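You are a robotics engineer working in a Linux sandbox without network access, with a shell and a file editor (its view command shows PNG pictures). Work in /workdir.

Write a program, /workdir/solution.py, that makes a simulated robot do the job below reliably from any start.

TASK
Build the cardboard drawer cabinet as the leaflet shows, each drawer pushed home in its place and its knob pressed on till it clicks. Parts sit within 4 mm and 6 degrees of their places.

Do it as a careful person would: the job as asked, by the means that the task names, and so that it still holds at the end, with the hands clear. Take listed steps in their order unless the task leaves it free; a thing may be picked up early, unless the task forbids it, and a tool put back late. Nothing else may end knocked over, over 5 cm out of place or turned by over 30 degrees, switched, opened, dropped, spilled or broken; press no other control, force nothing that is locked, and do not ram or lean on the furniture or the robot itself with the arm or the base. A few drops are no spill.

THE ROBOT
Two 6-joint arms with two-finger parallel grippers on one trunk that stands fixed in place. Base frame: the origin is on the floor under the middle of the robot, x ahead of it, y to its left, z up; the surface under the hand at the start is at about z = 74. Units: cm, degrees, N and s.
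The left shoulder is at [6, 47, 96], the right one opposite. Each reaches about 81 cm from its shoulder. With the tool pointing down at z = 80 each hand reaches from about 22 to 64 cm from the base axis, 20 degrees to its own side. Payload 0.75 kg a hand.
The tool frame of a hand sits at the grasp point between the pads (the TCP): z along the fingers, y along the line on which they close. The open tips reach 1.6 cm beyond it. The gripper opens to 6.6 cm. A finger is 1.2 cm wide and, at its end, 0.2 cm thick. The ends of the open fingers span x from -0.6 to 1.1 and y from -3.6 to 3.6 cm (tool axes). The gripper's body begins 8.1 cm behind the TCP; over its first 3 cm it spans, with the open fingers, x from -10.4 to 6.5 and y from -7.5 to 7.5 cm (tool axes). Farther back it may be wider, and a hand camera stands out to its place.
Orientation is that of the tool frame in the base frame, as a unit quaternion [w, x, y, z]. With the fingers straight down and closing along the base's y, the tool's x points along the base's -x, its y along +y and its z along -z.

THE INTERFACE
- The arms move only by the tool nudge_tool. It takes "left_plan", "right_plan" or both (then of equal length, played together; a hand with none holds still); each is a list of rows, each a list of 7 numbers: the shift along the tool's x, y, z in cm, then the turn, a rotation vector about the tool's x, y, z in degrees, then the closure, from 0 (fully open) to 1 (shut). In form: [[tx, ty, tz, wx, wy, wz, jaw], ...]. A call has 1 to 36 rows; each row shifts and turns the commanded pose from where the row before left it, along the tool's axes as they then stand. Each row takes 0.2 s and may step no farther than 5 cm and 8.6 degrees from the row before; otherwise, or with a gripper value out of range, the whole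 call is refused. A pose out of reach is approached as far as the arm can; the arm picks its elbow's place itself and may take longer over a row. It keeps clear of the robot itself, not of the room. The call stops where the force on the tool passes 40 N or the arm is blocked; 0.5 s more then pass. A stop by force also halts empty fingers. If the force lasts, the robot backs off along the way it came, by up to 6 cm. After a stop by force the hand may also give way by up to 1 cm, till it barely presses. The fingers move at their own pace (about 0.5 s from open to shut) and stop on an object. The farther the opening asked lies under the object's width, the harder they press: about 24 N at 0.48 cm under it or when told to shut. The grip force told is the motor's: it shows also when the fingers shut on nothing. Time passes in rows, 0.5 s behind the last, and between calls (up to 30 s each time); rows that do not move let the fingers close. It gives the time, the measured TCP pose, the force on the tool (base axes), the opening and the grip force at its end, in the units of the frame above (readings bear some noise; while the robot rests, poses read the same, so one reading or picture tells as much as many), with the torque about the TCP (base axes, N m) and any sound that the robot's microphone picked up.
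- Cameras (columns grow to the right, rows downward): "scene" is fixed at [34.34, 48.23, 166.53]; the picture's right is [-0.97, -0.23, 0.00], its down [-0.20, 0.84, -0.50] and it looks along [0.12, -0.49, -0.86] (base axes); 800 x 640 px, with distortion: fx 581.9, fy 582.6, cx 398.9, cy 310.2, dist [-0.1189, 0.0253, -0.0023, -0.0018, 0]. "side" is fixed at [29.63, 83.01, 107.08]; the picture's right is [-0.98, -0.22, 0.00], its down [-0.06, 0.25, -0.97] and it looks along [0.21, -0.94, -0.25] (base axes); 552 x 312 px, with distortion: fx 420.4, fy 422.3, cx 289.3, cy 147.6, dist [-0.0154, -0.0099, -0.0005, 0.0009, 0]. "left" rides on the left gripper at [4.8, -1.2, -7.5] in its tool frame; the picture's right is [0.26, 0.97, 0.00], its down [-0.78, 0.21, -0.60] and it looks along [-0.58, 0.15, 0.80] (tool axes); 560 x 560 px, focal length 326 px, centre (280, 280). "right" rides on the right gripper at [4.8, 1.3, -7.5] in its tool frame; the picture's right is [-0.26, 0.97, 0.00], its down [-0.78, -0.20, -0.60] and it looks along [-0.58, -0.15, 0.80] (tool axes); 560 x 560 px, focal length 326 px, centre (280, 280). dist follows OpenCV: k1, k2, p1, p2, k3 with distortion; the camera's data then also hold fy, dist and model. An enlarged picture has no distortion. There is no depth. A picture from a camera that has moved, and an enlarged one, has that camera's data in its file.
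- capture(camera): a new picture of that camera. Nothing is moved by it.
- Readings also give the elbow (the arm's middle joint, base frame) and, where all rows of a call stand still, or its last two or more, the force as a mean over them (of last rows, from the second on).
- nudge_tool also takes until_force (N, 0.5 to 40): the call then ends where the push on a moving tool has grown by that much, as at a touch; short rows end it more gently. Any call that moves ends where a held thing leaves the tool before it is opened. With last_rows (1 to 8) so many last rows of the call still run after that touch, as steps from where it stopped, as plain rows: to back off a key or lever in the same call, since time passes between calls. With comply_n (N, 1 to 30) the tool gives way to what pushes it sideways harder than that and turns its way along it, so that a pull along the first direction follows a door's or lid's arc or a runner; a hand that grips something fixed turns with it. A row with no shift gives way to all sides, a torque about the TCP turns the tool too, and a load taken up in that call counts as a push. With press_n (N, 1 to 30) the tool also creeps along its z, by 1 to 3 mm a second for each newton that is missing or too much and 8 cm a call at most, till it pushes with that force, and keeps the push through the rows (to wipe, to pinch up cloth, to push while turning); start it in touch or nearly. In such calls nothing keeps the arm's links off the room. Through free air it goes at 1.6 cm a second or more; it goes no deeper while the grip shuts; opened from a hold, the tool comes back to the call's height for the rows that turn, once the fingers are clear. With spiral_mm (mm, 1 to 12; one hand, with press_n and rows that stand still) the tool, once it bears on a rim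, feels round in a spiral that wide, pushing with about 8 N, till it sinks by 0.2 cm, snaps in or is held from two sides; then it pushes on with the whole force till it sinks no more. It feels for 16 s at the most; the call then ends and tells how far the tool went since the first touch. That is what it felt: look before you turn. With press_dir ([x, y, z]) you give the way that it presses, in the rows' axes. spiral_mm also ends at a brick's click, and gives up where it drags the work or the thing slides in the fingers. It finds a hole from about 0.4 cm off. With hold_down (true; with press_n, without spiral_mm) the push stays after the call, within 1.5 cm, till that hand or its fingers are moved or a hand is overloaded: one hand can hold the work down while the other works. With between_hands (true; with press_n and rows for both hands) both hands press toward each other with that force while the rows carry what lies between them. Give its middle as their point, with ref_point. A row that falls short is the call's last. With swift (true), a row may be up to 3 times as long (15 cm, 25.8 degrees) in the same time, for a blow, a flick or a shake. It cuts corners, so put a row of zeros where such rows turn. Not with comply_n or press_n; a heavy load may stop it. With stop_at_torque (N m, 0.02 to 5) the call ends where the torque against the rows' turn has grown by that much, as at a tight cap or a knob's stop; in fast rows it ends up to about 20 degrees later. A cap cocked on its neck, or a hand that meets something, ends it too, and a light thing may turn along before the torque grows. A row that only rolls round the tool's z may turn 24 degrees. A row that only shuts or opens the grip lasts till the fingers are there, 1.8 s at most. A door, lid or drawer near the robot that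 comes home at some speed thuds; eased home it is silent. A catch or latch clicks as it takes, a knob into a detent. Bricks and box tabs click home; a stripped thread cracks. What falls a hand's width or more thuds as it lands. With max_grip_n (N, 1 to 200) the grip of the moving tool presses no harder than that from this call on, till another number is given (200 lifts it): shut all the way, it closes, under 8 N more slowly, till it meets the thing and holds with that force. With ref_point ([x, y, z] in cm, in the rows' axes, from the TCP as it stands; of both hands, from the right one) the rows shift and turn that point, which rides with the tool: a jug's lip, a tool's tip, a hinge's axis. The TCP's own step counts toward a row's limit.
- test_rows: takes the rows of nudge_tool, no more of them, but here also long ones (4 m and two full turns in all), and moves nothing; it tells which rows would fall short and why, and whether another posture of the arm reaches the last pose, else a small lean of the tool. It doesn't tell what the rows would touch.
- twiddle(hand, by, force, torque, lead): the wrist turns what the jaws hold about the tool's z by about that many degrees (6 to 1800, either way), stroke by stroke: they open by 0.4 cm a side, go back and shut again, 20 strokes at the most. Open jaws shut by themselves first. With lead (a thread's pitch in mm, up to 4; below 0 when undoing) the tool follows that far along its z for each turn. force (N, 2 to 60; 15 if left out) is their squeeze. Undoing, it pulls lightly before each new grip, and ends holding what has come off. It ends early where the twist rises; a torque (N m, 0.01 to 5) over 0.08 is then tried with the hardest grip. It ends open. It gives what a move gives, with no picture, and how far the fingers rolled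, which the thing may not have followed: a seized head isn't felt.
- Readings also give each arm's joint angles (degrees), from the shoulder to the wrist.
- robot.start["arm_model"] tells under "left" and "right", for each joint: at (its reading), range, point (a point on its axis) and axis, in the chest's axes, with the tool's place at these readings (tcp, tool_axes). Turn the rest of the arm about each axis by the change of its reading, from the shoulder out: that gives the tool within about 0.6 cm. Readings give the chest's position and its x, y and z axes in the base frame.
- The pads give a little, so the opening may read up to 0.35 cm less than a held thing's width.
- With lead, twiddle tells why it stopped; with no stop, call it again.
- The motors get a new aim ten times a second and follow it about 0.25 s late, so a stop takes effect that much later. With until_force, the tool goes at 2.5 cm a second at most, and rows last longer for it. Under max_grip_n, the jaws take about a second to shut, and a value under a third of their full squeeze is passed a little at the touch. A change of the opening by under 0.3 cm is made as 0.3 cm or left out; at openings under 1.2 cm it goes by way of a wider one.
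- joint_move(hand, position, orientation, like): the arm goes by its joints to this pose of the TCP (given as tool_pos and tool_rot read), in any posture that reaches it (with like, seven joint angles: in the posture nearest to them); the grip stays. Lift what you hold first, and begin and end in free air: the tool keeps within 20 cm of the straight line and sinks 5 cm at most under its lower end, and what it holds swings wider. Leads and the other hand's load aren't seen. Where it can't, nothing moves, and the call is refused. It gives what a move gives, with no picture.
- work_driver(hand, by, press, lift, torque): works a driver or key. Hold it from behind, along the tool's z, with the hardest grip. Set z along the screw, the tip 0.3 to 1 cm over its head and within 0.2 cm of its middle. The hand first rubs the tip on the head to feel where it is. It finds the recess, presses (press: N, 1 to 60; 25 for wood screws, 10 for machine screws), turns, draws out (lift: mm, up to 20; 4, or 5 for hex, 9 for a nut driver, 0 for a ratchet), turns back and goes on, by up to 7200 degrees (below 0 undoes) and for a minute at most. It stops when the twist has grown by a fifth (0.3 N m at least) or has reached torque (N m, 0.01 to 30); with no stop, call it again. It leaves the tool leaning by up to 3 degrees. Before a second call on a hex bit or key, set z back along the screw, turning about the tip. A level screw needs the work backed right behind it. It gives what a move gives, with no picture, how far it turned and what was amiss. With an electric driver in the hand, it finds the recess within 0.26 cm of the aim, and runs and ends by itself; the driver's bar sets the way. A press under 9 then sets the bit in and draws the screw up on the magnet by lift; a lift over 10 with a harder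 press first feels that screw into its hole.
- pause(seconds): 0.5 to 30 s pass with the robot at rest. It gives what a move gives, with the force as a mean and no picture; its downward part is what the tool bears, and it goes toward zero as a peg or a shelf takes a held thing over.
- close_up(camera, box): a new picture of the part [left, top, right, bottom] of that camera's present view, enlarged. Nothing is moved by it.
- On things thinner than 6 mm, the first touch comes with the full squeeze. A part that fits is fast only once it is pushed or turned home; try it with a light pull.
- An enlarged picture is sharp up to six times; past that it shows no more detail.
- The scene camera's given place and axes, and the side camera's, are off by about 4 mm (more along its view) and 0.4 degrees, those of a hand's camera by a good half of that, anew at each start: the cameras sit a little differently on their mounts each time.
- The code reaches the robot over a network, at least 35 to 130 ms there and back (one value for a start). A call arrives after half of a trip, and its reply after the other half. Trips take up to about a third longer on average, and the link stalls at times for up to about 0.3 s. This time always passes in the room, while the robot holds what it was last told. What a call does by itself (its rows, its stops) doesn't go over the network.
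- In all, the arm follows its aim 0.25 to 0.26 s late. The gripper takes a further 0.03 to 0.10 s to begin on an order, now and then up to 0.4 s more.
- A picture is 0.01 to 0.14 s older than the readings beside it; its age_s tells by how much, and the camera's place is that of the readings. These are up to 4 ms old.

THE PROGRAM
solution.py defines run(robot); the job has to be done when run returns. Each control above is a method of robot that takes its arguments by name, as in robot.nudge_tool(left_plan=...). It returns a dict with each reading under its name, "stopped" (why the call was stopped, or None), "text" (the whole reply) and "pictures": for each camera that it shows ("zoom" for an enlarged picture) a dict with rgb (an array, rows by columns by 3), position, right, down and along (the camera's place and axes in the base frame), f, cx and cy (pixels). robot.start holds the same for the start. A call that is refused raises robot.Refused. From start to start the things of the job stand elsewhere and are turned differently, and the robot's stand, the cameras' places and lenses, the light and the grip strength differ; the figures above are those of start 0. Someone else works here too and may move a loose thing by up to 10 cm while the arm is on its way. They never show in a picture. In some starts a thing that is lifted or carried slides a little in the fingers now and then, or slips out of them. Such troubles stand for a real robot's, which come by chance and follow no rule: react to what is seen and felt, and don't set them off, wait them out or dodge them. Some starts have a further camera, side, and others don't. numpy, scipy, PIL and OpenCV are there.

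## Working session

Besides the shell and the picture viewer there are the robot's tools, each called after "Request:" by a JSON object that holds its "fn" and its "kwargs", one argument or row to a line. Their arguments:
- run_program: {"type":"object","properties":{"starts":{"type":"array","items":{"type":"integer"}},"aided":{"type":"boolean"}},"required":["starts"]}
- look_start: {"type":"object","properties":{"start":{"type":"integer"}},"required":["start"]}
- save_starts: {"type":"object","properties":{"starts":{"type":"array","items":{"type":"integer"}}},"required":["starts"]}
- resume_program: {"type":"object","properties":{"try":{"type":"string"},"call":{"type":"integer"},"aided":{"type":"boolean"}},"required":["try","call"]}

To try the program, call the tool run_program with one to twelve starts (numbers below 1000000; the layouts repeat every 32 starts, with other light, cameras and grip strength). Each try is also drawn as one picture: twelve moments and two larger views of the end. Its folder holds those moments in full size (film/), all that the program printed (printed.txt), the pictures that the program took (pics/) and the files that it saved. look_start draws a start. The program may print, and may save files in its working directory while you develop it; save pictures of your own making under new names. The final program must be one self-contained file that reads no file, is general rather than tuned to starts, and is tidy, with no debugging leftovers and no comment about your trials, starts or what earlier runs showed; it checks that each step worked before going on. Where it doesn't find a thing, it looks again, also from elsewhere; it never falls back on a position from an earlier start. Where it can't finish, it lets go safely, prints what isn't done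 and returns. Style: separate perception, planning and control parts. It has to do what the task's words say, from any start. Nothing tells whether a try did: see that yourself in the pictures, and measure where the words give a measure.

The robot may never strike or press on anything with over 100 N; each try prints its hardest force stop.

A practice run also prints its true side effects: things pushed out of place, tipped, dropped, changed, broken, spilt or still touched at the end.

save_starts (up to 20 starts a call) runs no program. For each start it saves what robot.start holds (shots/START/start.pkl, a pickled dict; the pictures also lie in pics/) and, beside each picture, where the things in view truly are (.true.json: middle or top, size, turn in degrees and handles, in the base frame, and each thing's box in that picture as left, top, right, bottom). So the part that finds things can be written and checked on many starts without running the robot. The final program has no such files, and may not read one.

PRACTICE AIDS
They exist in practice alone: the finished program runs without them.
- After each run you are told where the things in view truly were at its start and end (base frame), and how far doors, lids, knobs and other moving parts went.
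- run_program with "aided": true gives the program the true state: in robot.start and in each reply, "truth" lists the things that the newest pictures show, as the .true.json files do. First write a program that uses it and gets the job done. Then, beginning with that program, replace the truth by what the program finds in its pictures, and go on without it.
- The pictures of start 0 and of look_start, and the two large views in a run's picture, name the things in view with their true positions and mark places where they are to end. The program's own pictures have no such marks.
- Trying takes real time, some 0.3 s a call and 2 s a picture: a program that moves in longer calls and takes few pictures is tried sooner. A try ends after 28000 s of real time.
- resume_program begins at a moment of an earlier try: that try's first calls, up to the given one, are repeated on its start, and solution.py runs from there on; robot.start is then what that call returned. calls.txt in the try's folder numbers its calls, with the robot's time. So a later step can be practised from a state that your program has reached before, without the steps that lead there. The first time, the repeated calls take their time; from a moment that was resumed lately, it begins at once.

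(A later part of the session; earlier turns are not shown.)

```bash
cd /workdir; cat src/g_planner.py
```

```text
from e2_eyes import *  # dev

# =============================================================================
# Planning, part 1: free space, postures and paths
# Joint angles here are the true ones.
# =============================================================================

PLATFORM_FRONT, PLATFORM_TOP, FARTHEST = 16.5, 83.5, 78.0
TRAVEL_MARGIN = 2.0


class Room:
    """What an arm has to keep clear of: shapes, the table, the robot's own stand and the room's wall."""

    def __init__(self, obstacles, table, floor=TRAY_TOP, margin=0.0):
        self.obstacles = [(shape, inverse(T), apply(T, shape.middle)) for shape, T in obstacles]
        self.table, self.floor, self.margin = table, floor, margin

    def clearance(self, balls):
        """For each set of balls its least distance from everything, as far as the travel margin."""
        centres, radii = balls[..., :3].reshape(-1, 3), balls[..., 3].ravel() + self.margin
        free = np.full(len(radii), TRAVEL_MARGIN)
        if self.table is not None:
            x, y, z = centres.T
            fixed = [z - self.floor, y - self.table.right, FARTHEST - x, np.maximum(x - PLATFORM_FRONT, z - PLATFORM_TOP)]
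            free = np.minimum(free, np.min(fixed, axis=0) - radii)
        low, high = centres.min(0), centres.max(0)
        for shape, back, middle in self.obstacles:
            if np.linalg.norm(middle - middle.clip(low, high)) < shape.radius + radii.max() + TRAVEL_MARGIN:
                local = apply(back, centres)
                near = np.flatnonzero(np.maximum(local - shape.high, shape.low - local).max(1) - radii < free)
                if len(near):
                    free[near] = np.minimum(free[near], shape.clearance(local[near]) - radii[near])
        return free.reshape(balls.shape[:-1]).min(-1)


def placed_balls(poses, balls):
    centres = np.einsum("mij,nj->mni", poses[:, :3, :3], balls[:, :3]) + poses[:, None, :3, 3]
    return np.concatenate([centres, np.broadcast_to(balls[:, 3:], (*centres.shape[:2], 1))], axis=2)


def arm_balls(hand, angles, opening, load=()):
    """For each posture the balls round the hand, the forearm and the load's points (tool axes)."""
    poses, joints, _ = hand.arm.kinematics.chain(np.atleast_2d(angles))
    own = np.vstack([hand_balls(hand.side, round(opening, 1)), np.pad(np.reshape(load, (-1, 3)), ((0, 0), (0, 1)))])
    forearm = joints[:, 2, None] + np.linspace(0, 0.85, 6)[:, None] * (joints[:, 3] - joints[:, 2])[:, None]
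    return np.concatenate([placed_balls(poses, own), np.pad(forearm, ((0, 0), (0, 0), (0, 1)), constant_values=3.8)], axis=1)


def swept_balls(side, poses, opening):
    """The hand's balls along straight lines between tool poses of one orientation."""
    places = np.concatenate([np.linspace(a, b, 2 + int(np.linalg.norm(b - a) / 0.8)) for a, b in itertools.pairwise(poses[:, :3, 3])])
    steps = np.repeat(poses[:1], len(places), axis=0)
    steps[:, :3, 3] = places
    return placed_balls(steps, hand_balls(side, round(opening, 1)))


def strain(hand, angles):
    """How awkward postures are: near a joint's end, with a straight wrist or with much roll; inf where impossible."""
    reading = angles - hand.parent.offsets
    slack = np.minimum(reading - JOINT_LOW, JOINT_HIGH - reading) / DEG
    cost = (np.maximum(1 - slack / 18, 0) ** 2).sum(-1) + np.maximum(2 - np.abs(reading[..., 4]) / (11 * DEG), 0) ** 2
    cost += 0.4 * (reading[..., 3] / (90 * DEG)) ** 2 + 0.1 * (reading[..., 5] / (90 * DEG)) ** 2 + 0.2 * (reading[..., 4] < 0)
    return np.where(np.nan_to_num(slack.min(-1), nan=-1) > 0, cost, np.inf)


def postures(hand, poses):
    """For ways of a few tool poses each (..., k, 4, 4): the angles at each pose, and the way's strain."""
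    angles = np.stack([hand.arm.kinematics.solve(poses, flipped) for flipped in (False, True)])
    jumps = np.nan_to_num(np.abs(np.diff(angles, axis=-2))).max((-1, -2), initial=0) > 60 * DEG
    costs = np.where(jumps, np.inf, strain(hand, angles).max(-1))
    return np.where((costs[0] <= costs[1])[..., None, None], angles[0], angles[1]), costs.min(0)


def grow_path(start, goal, passable, detours):
    """Postures that join the start to the goal: from both a tree grows toward the detours until they meet. None if they don't."""
    def distance(a, b):
        return np.linalg.norm((a - b) * [1, 1, 0.8, 0.4, 0.5, 0.3])

    trees = [[start]], [[goal]]
    for n, q in enumerate(detours):
        branch = min(trees[n % 2], key=lambda branch: distance(branch[-1], q))
        q = q + (branch[-1] - q) * max(1 - 25 * DEG / max(distance(branch[-1], q), DEG), 0)
        if passable(branch[-1], q):
            trees[n % 2].append(branch + [q])
            for other in sorted(trees[1 - n % 2], key=lambda other: distance(other[-1], q))[:2]:
                if passable(q, other[-1]):
                    return (branch + [q] + other[::-1])[:: -1 if n % 2 else 1]
    return None


def find_path(hand, room, start, goal, opening, load=()):
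    """Postures after the start that lead to the goal on straight joint moves; None if there is no such path."""
    kinematics = hand.arm.kinematics
    ends = kinematics.tool([start, goal])
    at_ends = room.clearance(arm_balls(hand, [start, goal], opening, load))

    def is_free(angles):
        away = np.linalg.norm(kinematics.tool(angles)[:, None, :3, 3] - ends[:, :3, 3], axis=2)
        needed = np.minimum(TRAVEL_MARGIN - 0.1, (at_ends - 0.12 + 0.15 * away).min(1))
        return np.all(room.clearance(arm_balls(hand, angles, opening, load)) >= needed)

    def passable(a, b):
        angles = np.linspace(a, b, 2 + int((np.abs(b - a) * [55, 55, 45, 20, 25, 12]).sum() / 1.6))
        return is_free(angles[::-7]) and is_free(angles)

    def detours():
        """Postures for the start's side and the goal's by turns: first plain ways out, then ever wilder ones."""
        rng = np.random.default_rng(0)
        for back, up in ((0, 4), (4, 2), (0, 9), (4, 8), (9, 3), (9, 9), (3, 16)):
            for T, q in zip(ends, (start, goal)):
                out = kinematics.nearest(lifted(T @ shift(z=-back), (0, 0, up)), q)
                yield out if np.all((out > JOINT_LOW) & (out < JOINT_HIGH)) else q - 1.5 * up * DEG * np.eye(6)[1]
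        for scatter in np.linspace(0.3, 2.0, 500):
            q = start + rng.uniform() * (goal - start) + scatter * DEG * (rng.normal(size=6) * [20, 14, 18, 20, 24, 25] - [0, 18, 0, 0, 0, 0])
            q = np.clip(q, JOINT_LOW + 3 * DEG, JOINT_HIGH - 3 * DEG)
            if kinematics.tool(q)[0, 3] < max(*ends[:, 0, 3], 54) + 3:
                yield q

    path = [start, goal] if passable(start, goal) else grow_path(start, goal, passable, detours())
    if path is None:
        return None
    shortened = [0]
    while shortened[-1] < len(path) - 1:
        last = shortened[-1]
        shortened.append(next(n for n in range(len(path) - 1, last, -1) if n == last + 1 or passable(path[last], path[n])))
    return [path[n] for n in shortened[1:]]


# =============================================================================
# Planning, part 2: which hand takes a part how, and by which route it gets to its place
# =============================================================================

HOVER, HANDOVER_COST, REGRASP_COST = 5.0, 4.0, 6.0
LIFTING_REACH = 52.0  # with the wrist farther out, the shoulder can hardly lift the plinth


@dataclass(eq=False)
class Stroke:
    """A hand's straight way to a grasp on a part that is at a pose, with the joint angles at the way's points."""

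    hand: Hand
    grasp: Grasp
    part: np.ndarray
    angles: np.ndarray
    cost: float
    entry: list = None
    lift: float = 0.0


@dataclass(eq=False)
class Step:
    """One move of a route: "pick", "hand over" (with the giver's stroke first), "put down" or "fit"."""

    action: str
    strokes: list

    @property
    def cost(self):
        return sum(stroke.cost for stroke in self.strokes)


def tightness(clearance):
    return math.inf if clearance < 0.05 else 2.0 * max(1 - clearance / 0.7, 0) ** 2


def lift_for(kind, T, obstacles):
    """How far a part has to go straight up to be clear of its neighbours."""
    points = apply(T, kind.points)
    tops = [points[:, 2].min() + 2.0]
    for shape, other in obstacles:
        corners = apply(other, shape.vertices)
        if np.linalg.norm(points[:, None, :2] - corners[::1 + len(corners) // 40, :2], axis=2).min() < 4.5:
            tops.append(corners[:, 2].max())
    return min(max(tops) - points[:, 2].min() + 1.5, 7.5)


def picks(hand, kind, T, obstacles, table, grasps=None):
    """The strokes by which the hand can take up a part that rests at T, the least strained first."""
    grasps = grasps or kind.grasps
    lift = lift_for(kind, T, obstacles)
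    at = T @ np.array([grasp.pose for grasp in grasps])
    ways = np.stack([at @ shift(z=-HOVER), at, shift(z=lift) @ at], axis=1)
    angles, costs = postures(hand, ways)
    costs += [grasp.cost for grasp in grasps]
    if kind is PLINTH:
        costs += (np.fmax(hand.arm.kinematics.stretch(angles[:, 1]) - LIFTING_REACH, 0) / 3) ** 2
    floor = min(apply(T, kind.shape.vertices)[:, 2].min(), TRAY_TOP) - 0.1
    room, own = Room(obstacles, table, floor), Room([(kind.shape, T)], None)
    for i in np.argsort(costs)[: np.isfinite(costs).sum()]:
        if placed_balls(at[i : i + 1], hand_balls(hand.side, 1.0))[0, :, 2].min() < floor:
            continue
        coming, going = swept_balls(hand.side, ways[i, :2], grasps[i].opening), swept_balls(hand.side, ways[i, 1:], grasps[i].width)
        clearance = room.clearance(np.concatenate([coming, going])).min()
        if clearance > 0.05 and own.clearance(coming).min() > -0.07 and room.clearance(arm_balls(hand, angles[i], 1.0)[:, -6:]).min() > 0:
            yield Stroke(hand, grasps[i], T, angles[i], costs[i] + tightness(clearance), lift=lift)


def fittings(hand, place, base, obstacles, table, grasps=None):
    """The strokes by which the hand can bring a part into its place on a host at base, the least strained first."""
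    kind = place.kind
    options = list(itertools.product(range(len(place.entries)), kind.symmetries if grasps else kind.symmetries[:1], grasps or kind.grasps))
    at = np.array([place.pose @ S @ grasp.pose for _, S, grasp in options])
    shifts = np.array([[pose(point) for point in entry] for entry in place.entries])[[n for n, _, _ in options]]
    ways = base @ shifts @ at[:, None]
    ways = np.concatenate([ways, ways[:, -1:] @ shift(z=-HOVER)], axis=1)
    angles, costs = postures(hand, ways)
    costs += [grasp.cost + 0.7 * n for n, _, grasp in options]
    room = Room(obstacles, table, TRAY_TOP - 0.2)
    for i in np.argsort(costs)[: np.isfinite(costs).sum()]:
        n, S, grasp = options[i]
        clearance = room.clearance(swept_balls(hand.side, ways[i, -2:], grasp.opening)).min()
        if clearance > 0.05:
            clearance = min(clearance, room.clearance(swept_balls(hand.side, ways[i, :-1], grasp.width)).min())
        if clearance > 0.05 and room.clearance(arm_balls(hand, angles[i], 1.0)[:, -6:]).min() > 0:
            for S, twin in [(S, grasp)] if grasps else kind.twins[grasp]:
                yield Stroke(hand, twin, place.pose @ S, angles[i], costs[i] + tightness(clearance), entry=place.entries[n])


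@functools.cache
def turns_in_air():
    ups = [v for v in itertools.product((-1, 0, 1), repeat=3) if any(v)]
    tipped = [inverse(frame((0, 0, 0), up, np.cross(up, (0.3, 0.5, 0.8)))) for up in ups]
    return np.array([turn(Z, yaw) @ T for T in tipped for yaw in range(0, 360, 24)])


@functools.lru_cache(maxsize=4000)
def link_costs(kind, grasp):
    """Rough costs of getting from a grasp to each of the kind's grasps: in the air, and by way of the table."""
    relative = inverse(grasp.pose) @ kind.grasp_poses
    apart = np.degrees(np.arccos(relative[:, 2, 2].clip(-1, 1)))
    in_air = np.where(apart > 50, HANDOVER_COST + ((apart - 115) / 70) ** 2, np.inf)
    giver = Room([(hand_shape(round(opening, 1)), np.eye(4)) for opening in (grasp.width, grasp.opening)] + [(CAMERA_SHAPE, np.eye(4))], None)
    for opening in {other.opening for other in kind.grasps}:
        same = np.flatnonzero(np.isfinite(in_air) & [other.opening == opening for other in kind.grasps])
        if len(same):
            clearances = giver.clearance(placed_balls(relative[same], hand_balls("right", round(opening - 0.7, 1))))
            in_air[same] += [tightness(c / 2) for c in clearances]
    by_table = np.full(len(relative), np.inf)
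    for rest in kind.rests:
        first, second = np.degrees(np.arccos(-(rest @ grasp.pose)[2, 2].clip(-1, 1))), np.degrees(np.arccos(-(rest @ kind.grasp_poses)[:, 2, 2].clip(-1, 1)))
        if first < 76 and is_steady(kind, rest):
            by_table = np.minimum(by_table, np.where(second < 76, REGRASP_COST + (first / 50) ** 2 + (second / 50) ** 2, np.inf))
    return in_air + kind.grasp_costs, by_table + kind.grasp_costs


def is_steady(kind, rest):
    """Whether a part can be left like that: not a panel on its edge, and not the back where it can't be pinched."""
    return kind is not BACK and (kind is not WALL or abs(rest[2, 0]) > 0.9)


def eyes_round(target, distance, azimuths, elevations):
    return np.array([target + distance * (direction(a) * math.cos(e * DEG) + Z * math.sin(e * DEG)) for a in azimuths for e in elevations])


def share_shown(shape, T, eye, bodies):
    """How much of the shape shows from the eye past the bodies, as a share of the square round it."""
    middle = apply(T, shape.middle)
    sight = frame(middle, middle - eye, -Z + 0.01 * X)
    rays = apply(sight, np.mgrid[-1:1:16j, -1:1:16j, 0:0:1j].reshape(3, -1).T * shape.radius) - eye
    reach = shape.cast(apply(inverse(T), eye), rays @ T[:3, :3])[0]
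    hits = rays[np.isfinite(reach)] * reach[np.isfinite(reach), None]
    return np.sum(~hidden(hits, [(body, shift(*-eye) @ at) for body, at in bodies])) / len(rays)


class Planner:
    def __init__(self, world):
        self.world = world
        self.hands = list(world.hands.values())

    def other(self, hand):
        return self.hands[1 - self.hands.index(hand)]

    def path(self, hand, goal, opening=None):
        """A path from where the hand is, with what it holds, past everything else."""
        other = self.other(hand)
        room = Room(self.world.obstacles([hand.load]) + other.bodies(), self.world.table)
        load = () if hand.load is None else apply(hand.load.local, hand.load.kind.points)
        return find_path(hand, room, hand.angles, goal, hand.arm.opening if opening is None else opening, load)

    @functools.cache
    def parking(self, hand):
        """A posture that leaves the table to the other arm and hides the least of it from the scene camera."""
        outward, eye = 1 if hand.side == "left" else -1, self.world.lenses["scene"].given[:3, 3]
        rays = np.mgrid[28:66:14j, -56:46:36j, 77:77:1j].reshape(3, -1).T - eye
        options = DEG * np.array([[outward * waist, -38, 116, 0, 82, 0] for waist in (10, -5, 30, -25, 50, -45, 75)])
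        cameras = [(Shape([box((-6, 6), (-6, 6), (-8, 3), DARK)]), view.given) for name, view in self.world.lenses.items() if name not in self.world.hands]
        options = options[Room(cameras, Table()).clearance(arm_balls(hand, options, FULL_OPENING)) > TRAVEL_MARGIN - 0.1]
        hiding = [hidden(rays, [(shape, shift(*-eye) @ T) for shape, T in hand.arm.kinematics.bodies(q, FULL_OPENING)]).mean() for q in options]
        return options[np.argmin(hiding + 0.003 * np.arange(len(options)))]

    def easiest(self, hand, angles, costs, room, opening):
        """The least costly of the postures that is free, or None."""
        load = () if hand.load is None else apply(hand.load.local, hand.load.kind.points)
        costs = costs + 0.3 * np.nan_to_num(np.abs(angles - hand.angles).max(1))
        for i in np.argsort(costs)[: min(np.isfinite(costs).sum(), 600)]:
            if room.clearance(arm_balls(hand, angles[i], opening, load))[0] > TRAVEL_MARGIN - 0.1:
                return angles[i]
        return None

    def facing(self, hand, target, eyes):
        """Postures and their strain, eye by eye, in which the hand's camera sees the target above the fingers."""
        cameras = [frame(eye, target - eye, -Z + 0.01 * X) @ turn(Z, roll) @ turn(X, -17) for eye in eyes for roll in range(0, 360, 20)]
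        angles, costs = postures(hand, (np.array(cameras) @ inverse(self.world.mounts[hand.side]))[:, None])
        return angles[:, 0], costs.reshape(len(eyes), -1)

    def viewpoint(self, hand, target, distance, azimuths=range(0, 360, 30), elevations=(50, 65, 80)):
        angles, costs = self.facing(hand, target, eyes_round(target, distance, azimuths, elevations))
        return self.easiest(hand, angles, costs.ravel(), Room(self.world.obstacles(), self.world.table), FULL_OPENING)

    def watching(self, hand, stroke, thing, T):
        """A free posture from which the hand sees much of a part at T while the other hand makes its stroke; None if there is none."""
        working = [stroke.hand.arm.kinematics.bodies(q, stroke.grasp.opening) for q in stroke.angles]
        obstacles, target = self.world.obstacles([thing]), apply(T, thing.shape.middle)
        camera = self.world.cameras[hand.side].pose
        eyes = np.vstack([*(eyes_round(target, near + 0.9 * thing.shape.radius, range(0, 360, 20), (18, 32, 48)) for near in (17, 24)), camera[:3, 3]])
        angles, costs = self.facing(hand, target, eyes)
        ahead = apply(inverse(camera @ turn(X, 17)), target)
        angles[-1], costs[-1] = hand.angles, np.inf
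        if unit(ahead)[2] > math.cos(16 * DEG) and ahead[2] < 36:
            costs[-1, -1] = -0.3
        shown = np.array([np.isfinite(row).any() and share_shown(thing.shape, T, eye, obstacles + working[-2]) for eye, row in zip(eyes, costs)], float)
        shown /= np.linalg.norm(eyes - target, axis=1)
        costs += np.where(shown > 0, -5 * np.sqrt(shown / max(shown.max(), 1e-9)), np.inf)[:, None]
        room = Room(obstacles + [body for bodies in working for body in bodies] + [(thing.shape, shift(z=6) @ T)], self.world.table, margin=1.0)
        return self.easiest(hand, angles, costs.ravel(), room, FULL_OPENING)

    def holding(self, hand, roof, stroke, point):
        """A stroke by which the hand can bear on the roof's front near a point while the other hand makes its stroke; None if there is none.
        The hand leans in its arm's plane, where the joints are strong."""
        working = [body for q in stroke.angles for body in stroke.hand.arm.kinematics.bodies(q, stroke.grasp.opening)]
        across, shoulder = apply(inverse(roof.pose), np.array([point, hand.arm.kinematics.shoulder]))
        holds = []
        for spot in HOLDING_SPOTS:
            closing = direction(heading(spot - shoulder) + 90)
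            holds += pinches(spot, closing, -Z, range(-50, 51, 10), 0.0, 0.15 * abs(spot[0] - 0.7 * across[0]), gap=0, rise=0.5)
        room = Room(working, None)
        options = picks(hand, ROOF, roof.pose, self.world.obstacles([roof]), self.world.table, holds)
        return next((option for option in options if room.clearance(arm_balls(hand, option.angles[:2], 0.0)).min() > 1.2), None)

    def showing(self, hand, camera):
        """A free posture in which the hand shows the telling side of its load to a fixed camera; None if there is none."""
        thing, eye = hand.load, self.world.cameras[camera].pose[:3, 3]
        spots = [(x, y, z) for x in (38, 48) for y in (-12, 2, 16) for z in (100, 108)]
        parts = np.concatenate([pose(spot) @ turns_in_air() @ pose(-thing.shape.middle) for spot in spots])
        facing = np.einsum("ni,ni->n", parts[:, :3, :3] @ thing.kind.telling, unit(eye - parts[:, :3, 3]))
        parts, facing = parts[facing > 0.55], facing[facing > 0.55]
        angles, costs = postures(hand, (parts @ inverse(thing.local))[:, None])
        for i in np.flatnonzero(np.isfinite(costs)):
            links = hand.arm.kinematics.bodies(angles[i, 0], hand.arm.opening)[1:3]
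            costs[i] += 4 * hidden(apply(parts[i], thing.shape.vertices[:8]) - eye, [(shape, shift(*-eye) @ T) for shape, T in links]).mean() - facing[i]
        return self.easiest(hand, angles[:, 0], costs, Room(self.world.obstacles([thing]), self.world.table), hand.arm.opening)

    def handover(self, kind, giver, given, taker, taken, obstacles):
        """The best meeting of both hands in the air, or None."""
        table = self.world.table
        spots = [(x, y, z) for x in (36, 44, 52) for y in (-6, 6) for z in (93, 101)]
        parts = np.concatenate([pose(spot) @ turns_in_air() @ pose(-kind.shape.middle) for spot in spots])
        costs = np.array([0.04 * (z - 93) + 0.5 * (not table.is_bare(np.array([[x, y]]))[0]) for x, y, z in spots]).repeat(len(turns_in_air()))
        sides = []
        for hand, grasp in ((giver, given), (taker, taken)):
            wrists = (parts @ grasp.pose @ shift(z=-HAND_LENGTH))[:, :3, 3]
            costs = costs + np.where((np.linalg.norm(wrists - hand.arm.kinematics.shoulder, axis=1) < 60) & (wrists[:, 2] > 88), 0, np.inf)
        parts, costs = parts[np.isfinite(costs)], costs[np.isfinite(costs)]
        for hand, grasp in ((giver, given), (taker, taken)):
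            at = parts @ grasp.pose
            ways = np.stack([at @ shift(z=-HOVER - 1), at], axis=1)
            angles, strains = postures(hand, ways)
            sides.append((hand, grasp, angles, ways, strains))
            costs = costs + strains
        room = Room(obstacles, table)
        for i in np.argsort(costs)[: min(np.isfinite(costs).sum(), 12)]:
            clearances = []
            for (hand, grasp, angles, ways, _), (other, held, across, _, _) in (sides, sides[::-1]):
                facing = Room(other.arm.kinematics.bodies(across[i, 1], held.width), None)
                load = apply(inverse(grasp.pose), kind.points)
                clearances.append(room.clearance(arm_balls(hand, angles[i], grasp.opening, load)).min() - 1.2)
                clearances.append(facing.clearance(swept_balls(hand.side, ways[i], grasp.opening)).min())
                clearances.append(facing.clearance(arm_balls(hand, angles[i], grasp.width)).min())
            if min(clearances) > 0.1:
                return Step("hand over", [Stroke(hand, grasp, parts[i], angles[i], costs[i] / 2) for hand, grasp, angles, _, _ in sides])
        return None

    def put_down(self, kind, giver, given, taker, taken, obstacles, steady=True):
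        """The best way to leave the part on a free piece of the table for the next grasp, or None."""
        table = self.world.table
        reach = np.linalg.norm(kind.shape.high - kind.shape.low) / 2
        rests = [rest for rest in kind.rests if (is_steady(kind, rest) or not steady) and max((rest @ grasp.pose)[2, 2] for grasp in (given, taken)) < -0.2]
        parts = np.array([flat_pose(x, y, TABLE_TOP, yaw) @ rest for x, y in table.free_spots(obstacles, 0.75 * reach + 1) for yaw in range(0, 360, 20) for rest in rests])
        if len(parts) == 0:
            return None
        costs = sum(postures(hand, (parts @ grasp.pose)[:, None])[1] for hand, grasp in ((giver, given), (taker, taken)))
        for i in np.argsort(costs)[: min(np.isfinite(costs).sum(), 12)]:
            strokes = [next(picks(hand, kind, parts[i], obstacles, table, [grasp]), None) for hand, grasp in ((giver, given), (taker, taken))]
            if None not in strokes:
                return Step("put down", strokes)
        return None

    def route(self, thing, goals, shunned=(), most=4):
        """The cheapest steps from where the part is to the end of one of the strokes that goals(hand, grasps) gives."""
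        kind, table, obstacles = thing.kind, self.world.table, self.world.obstacles([thing])
        ends = {(stroke.hand, stroke.grasp): stroke for hand in self.hands for stroke in reversed(list(goals(hand, None)))}
        queue, order, done = [], itertools.count(), set()
        beyond = HANDOVER_COST + min((stroke.cost for stroke in ends.values()), default=math.inf)

        def penalty(grasp):
            return 3.0 * shunned.count(grasp)

        def push(cost, hold, steps, link=None):
            ahead = 0 if hold is None else min(ends[hold].cost - hold[1].cost if hold in ends else math.inf, beyond)
            if cost + ahead < math.inf and hold not in done:
                heapq.heappush(queue, (cost + ahead, next(order), cost, hold, steps, link))

        if thing.loose:
            for hand in self.hands:
                for stroke in picks(hand, kind, thing.pose, obstacles, table):
                    push(stroke.cost + penalty(stroke.grasp), (hand, stroke.grasp), [Step("pick", [stroke])])
        else:
            hold = (thing.parent, replace(thing.parent.grasp, pose=inverse(thing.local)))
            ends.update({hold: replace(stroke, cost=stroke.cost + penalty(thing.parent.grasp)) for stroke in itertools.islice(goals(hold[0], [hold[1]]), 1)})
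            push(0.0, hold, [])
        trials = 0
        while queue and trials < 250:
            _, _, cost, hold, steps, link = heapq.heappop(queue)
            if hold is None:
                return steps
            if hold in done:
                continue
            if link is not None:
                trials += 1
                step = link[0](kind, *link[1], *hold, obstacles)
                if step is not None:
                    push(cost + 0.3 * step.cost + penalty(hold[1]), hold, steps + [step])
                continue
            done.add(hold)
            if hold in ends:
                push(cost + ends[hold].cost - hold[1].cost, None, steps + [Step("fit", [ends[hold]])])
            if len(steps) < most:
                in_air, by_table = link_costs(kind, hold[1])
                for i in np.flatnonzero(np.isfinite(in_air)) if kind is not PLINTH else ():
                    push(cost + in_air[i], (self.other(hold[0]), kind.grasps[i]), steps, (self.handover, hold))
                for i, hand in itertools.product(np.flatnonzero(np.isfinite(by_table)), self.hands):
                    push(cost + by_table[i], (hand, kind.grasps[i]), steps, (self.put_down, hold))
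        return None

    def route_to_place(self, thing, place, shunned=()):
        obstacles, base = self.world.obstacles([thing]), self.world.host_of(place).pose
        return self.route(thing, lambda hand, grasps: fittings(hand, place, base, obstacles, self.world.table, grasps), shunned)

    def route_to_rest(self, thing, T, shunned=(), most=3):
        obstacles = self.world.obstacles([thing])
        return self.route(thing, lambda hand, grasps: picks(hand, thing.kind, T, obstacles, self.world.table, grasps), shunned, most)
```

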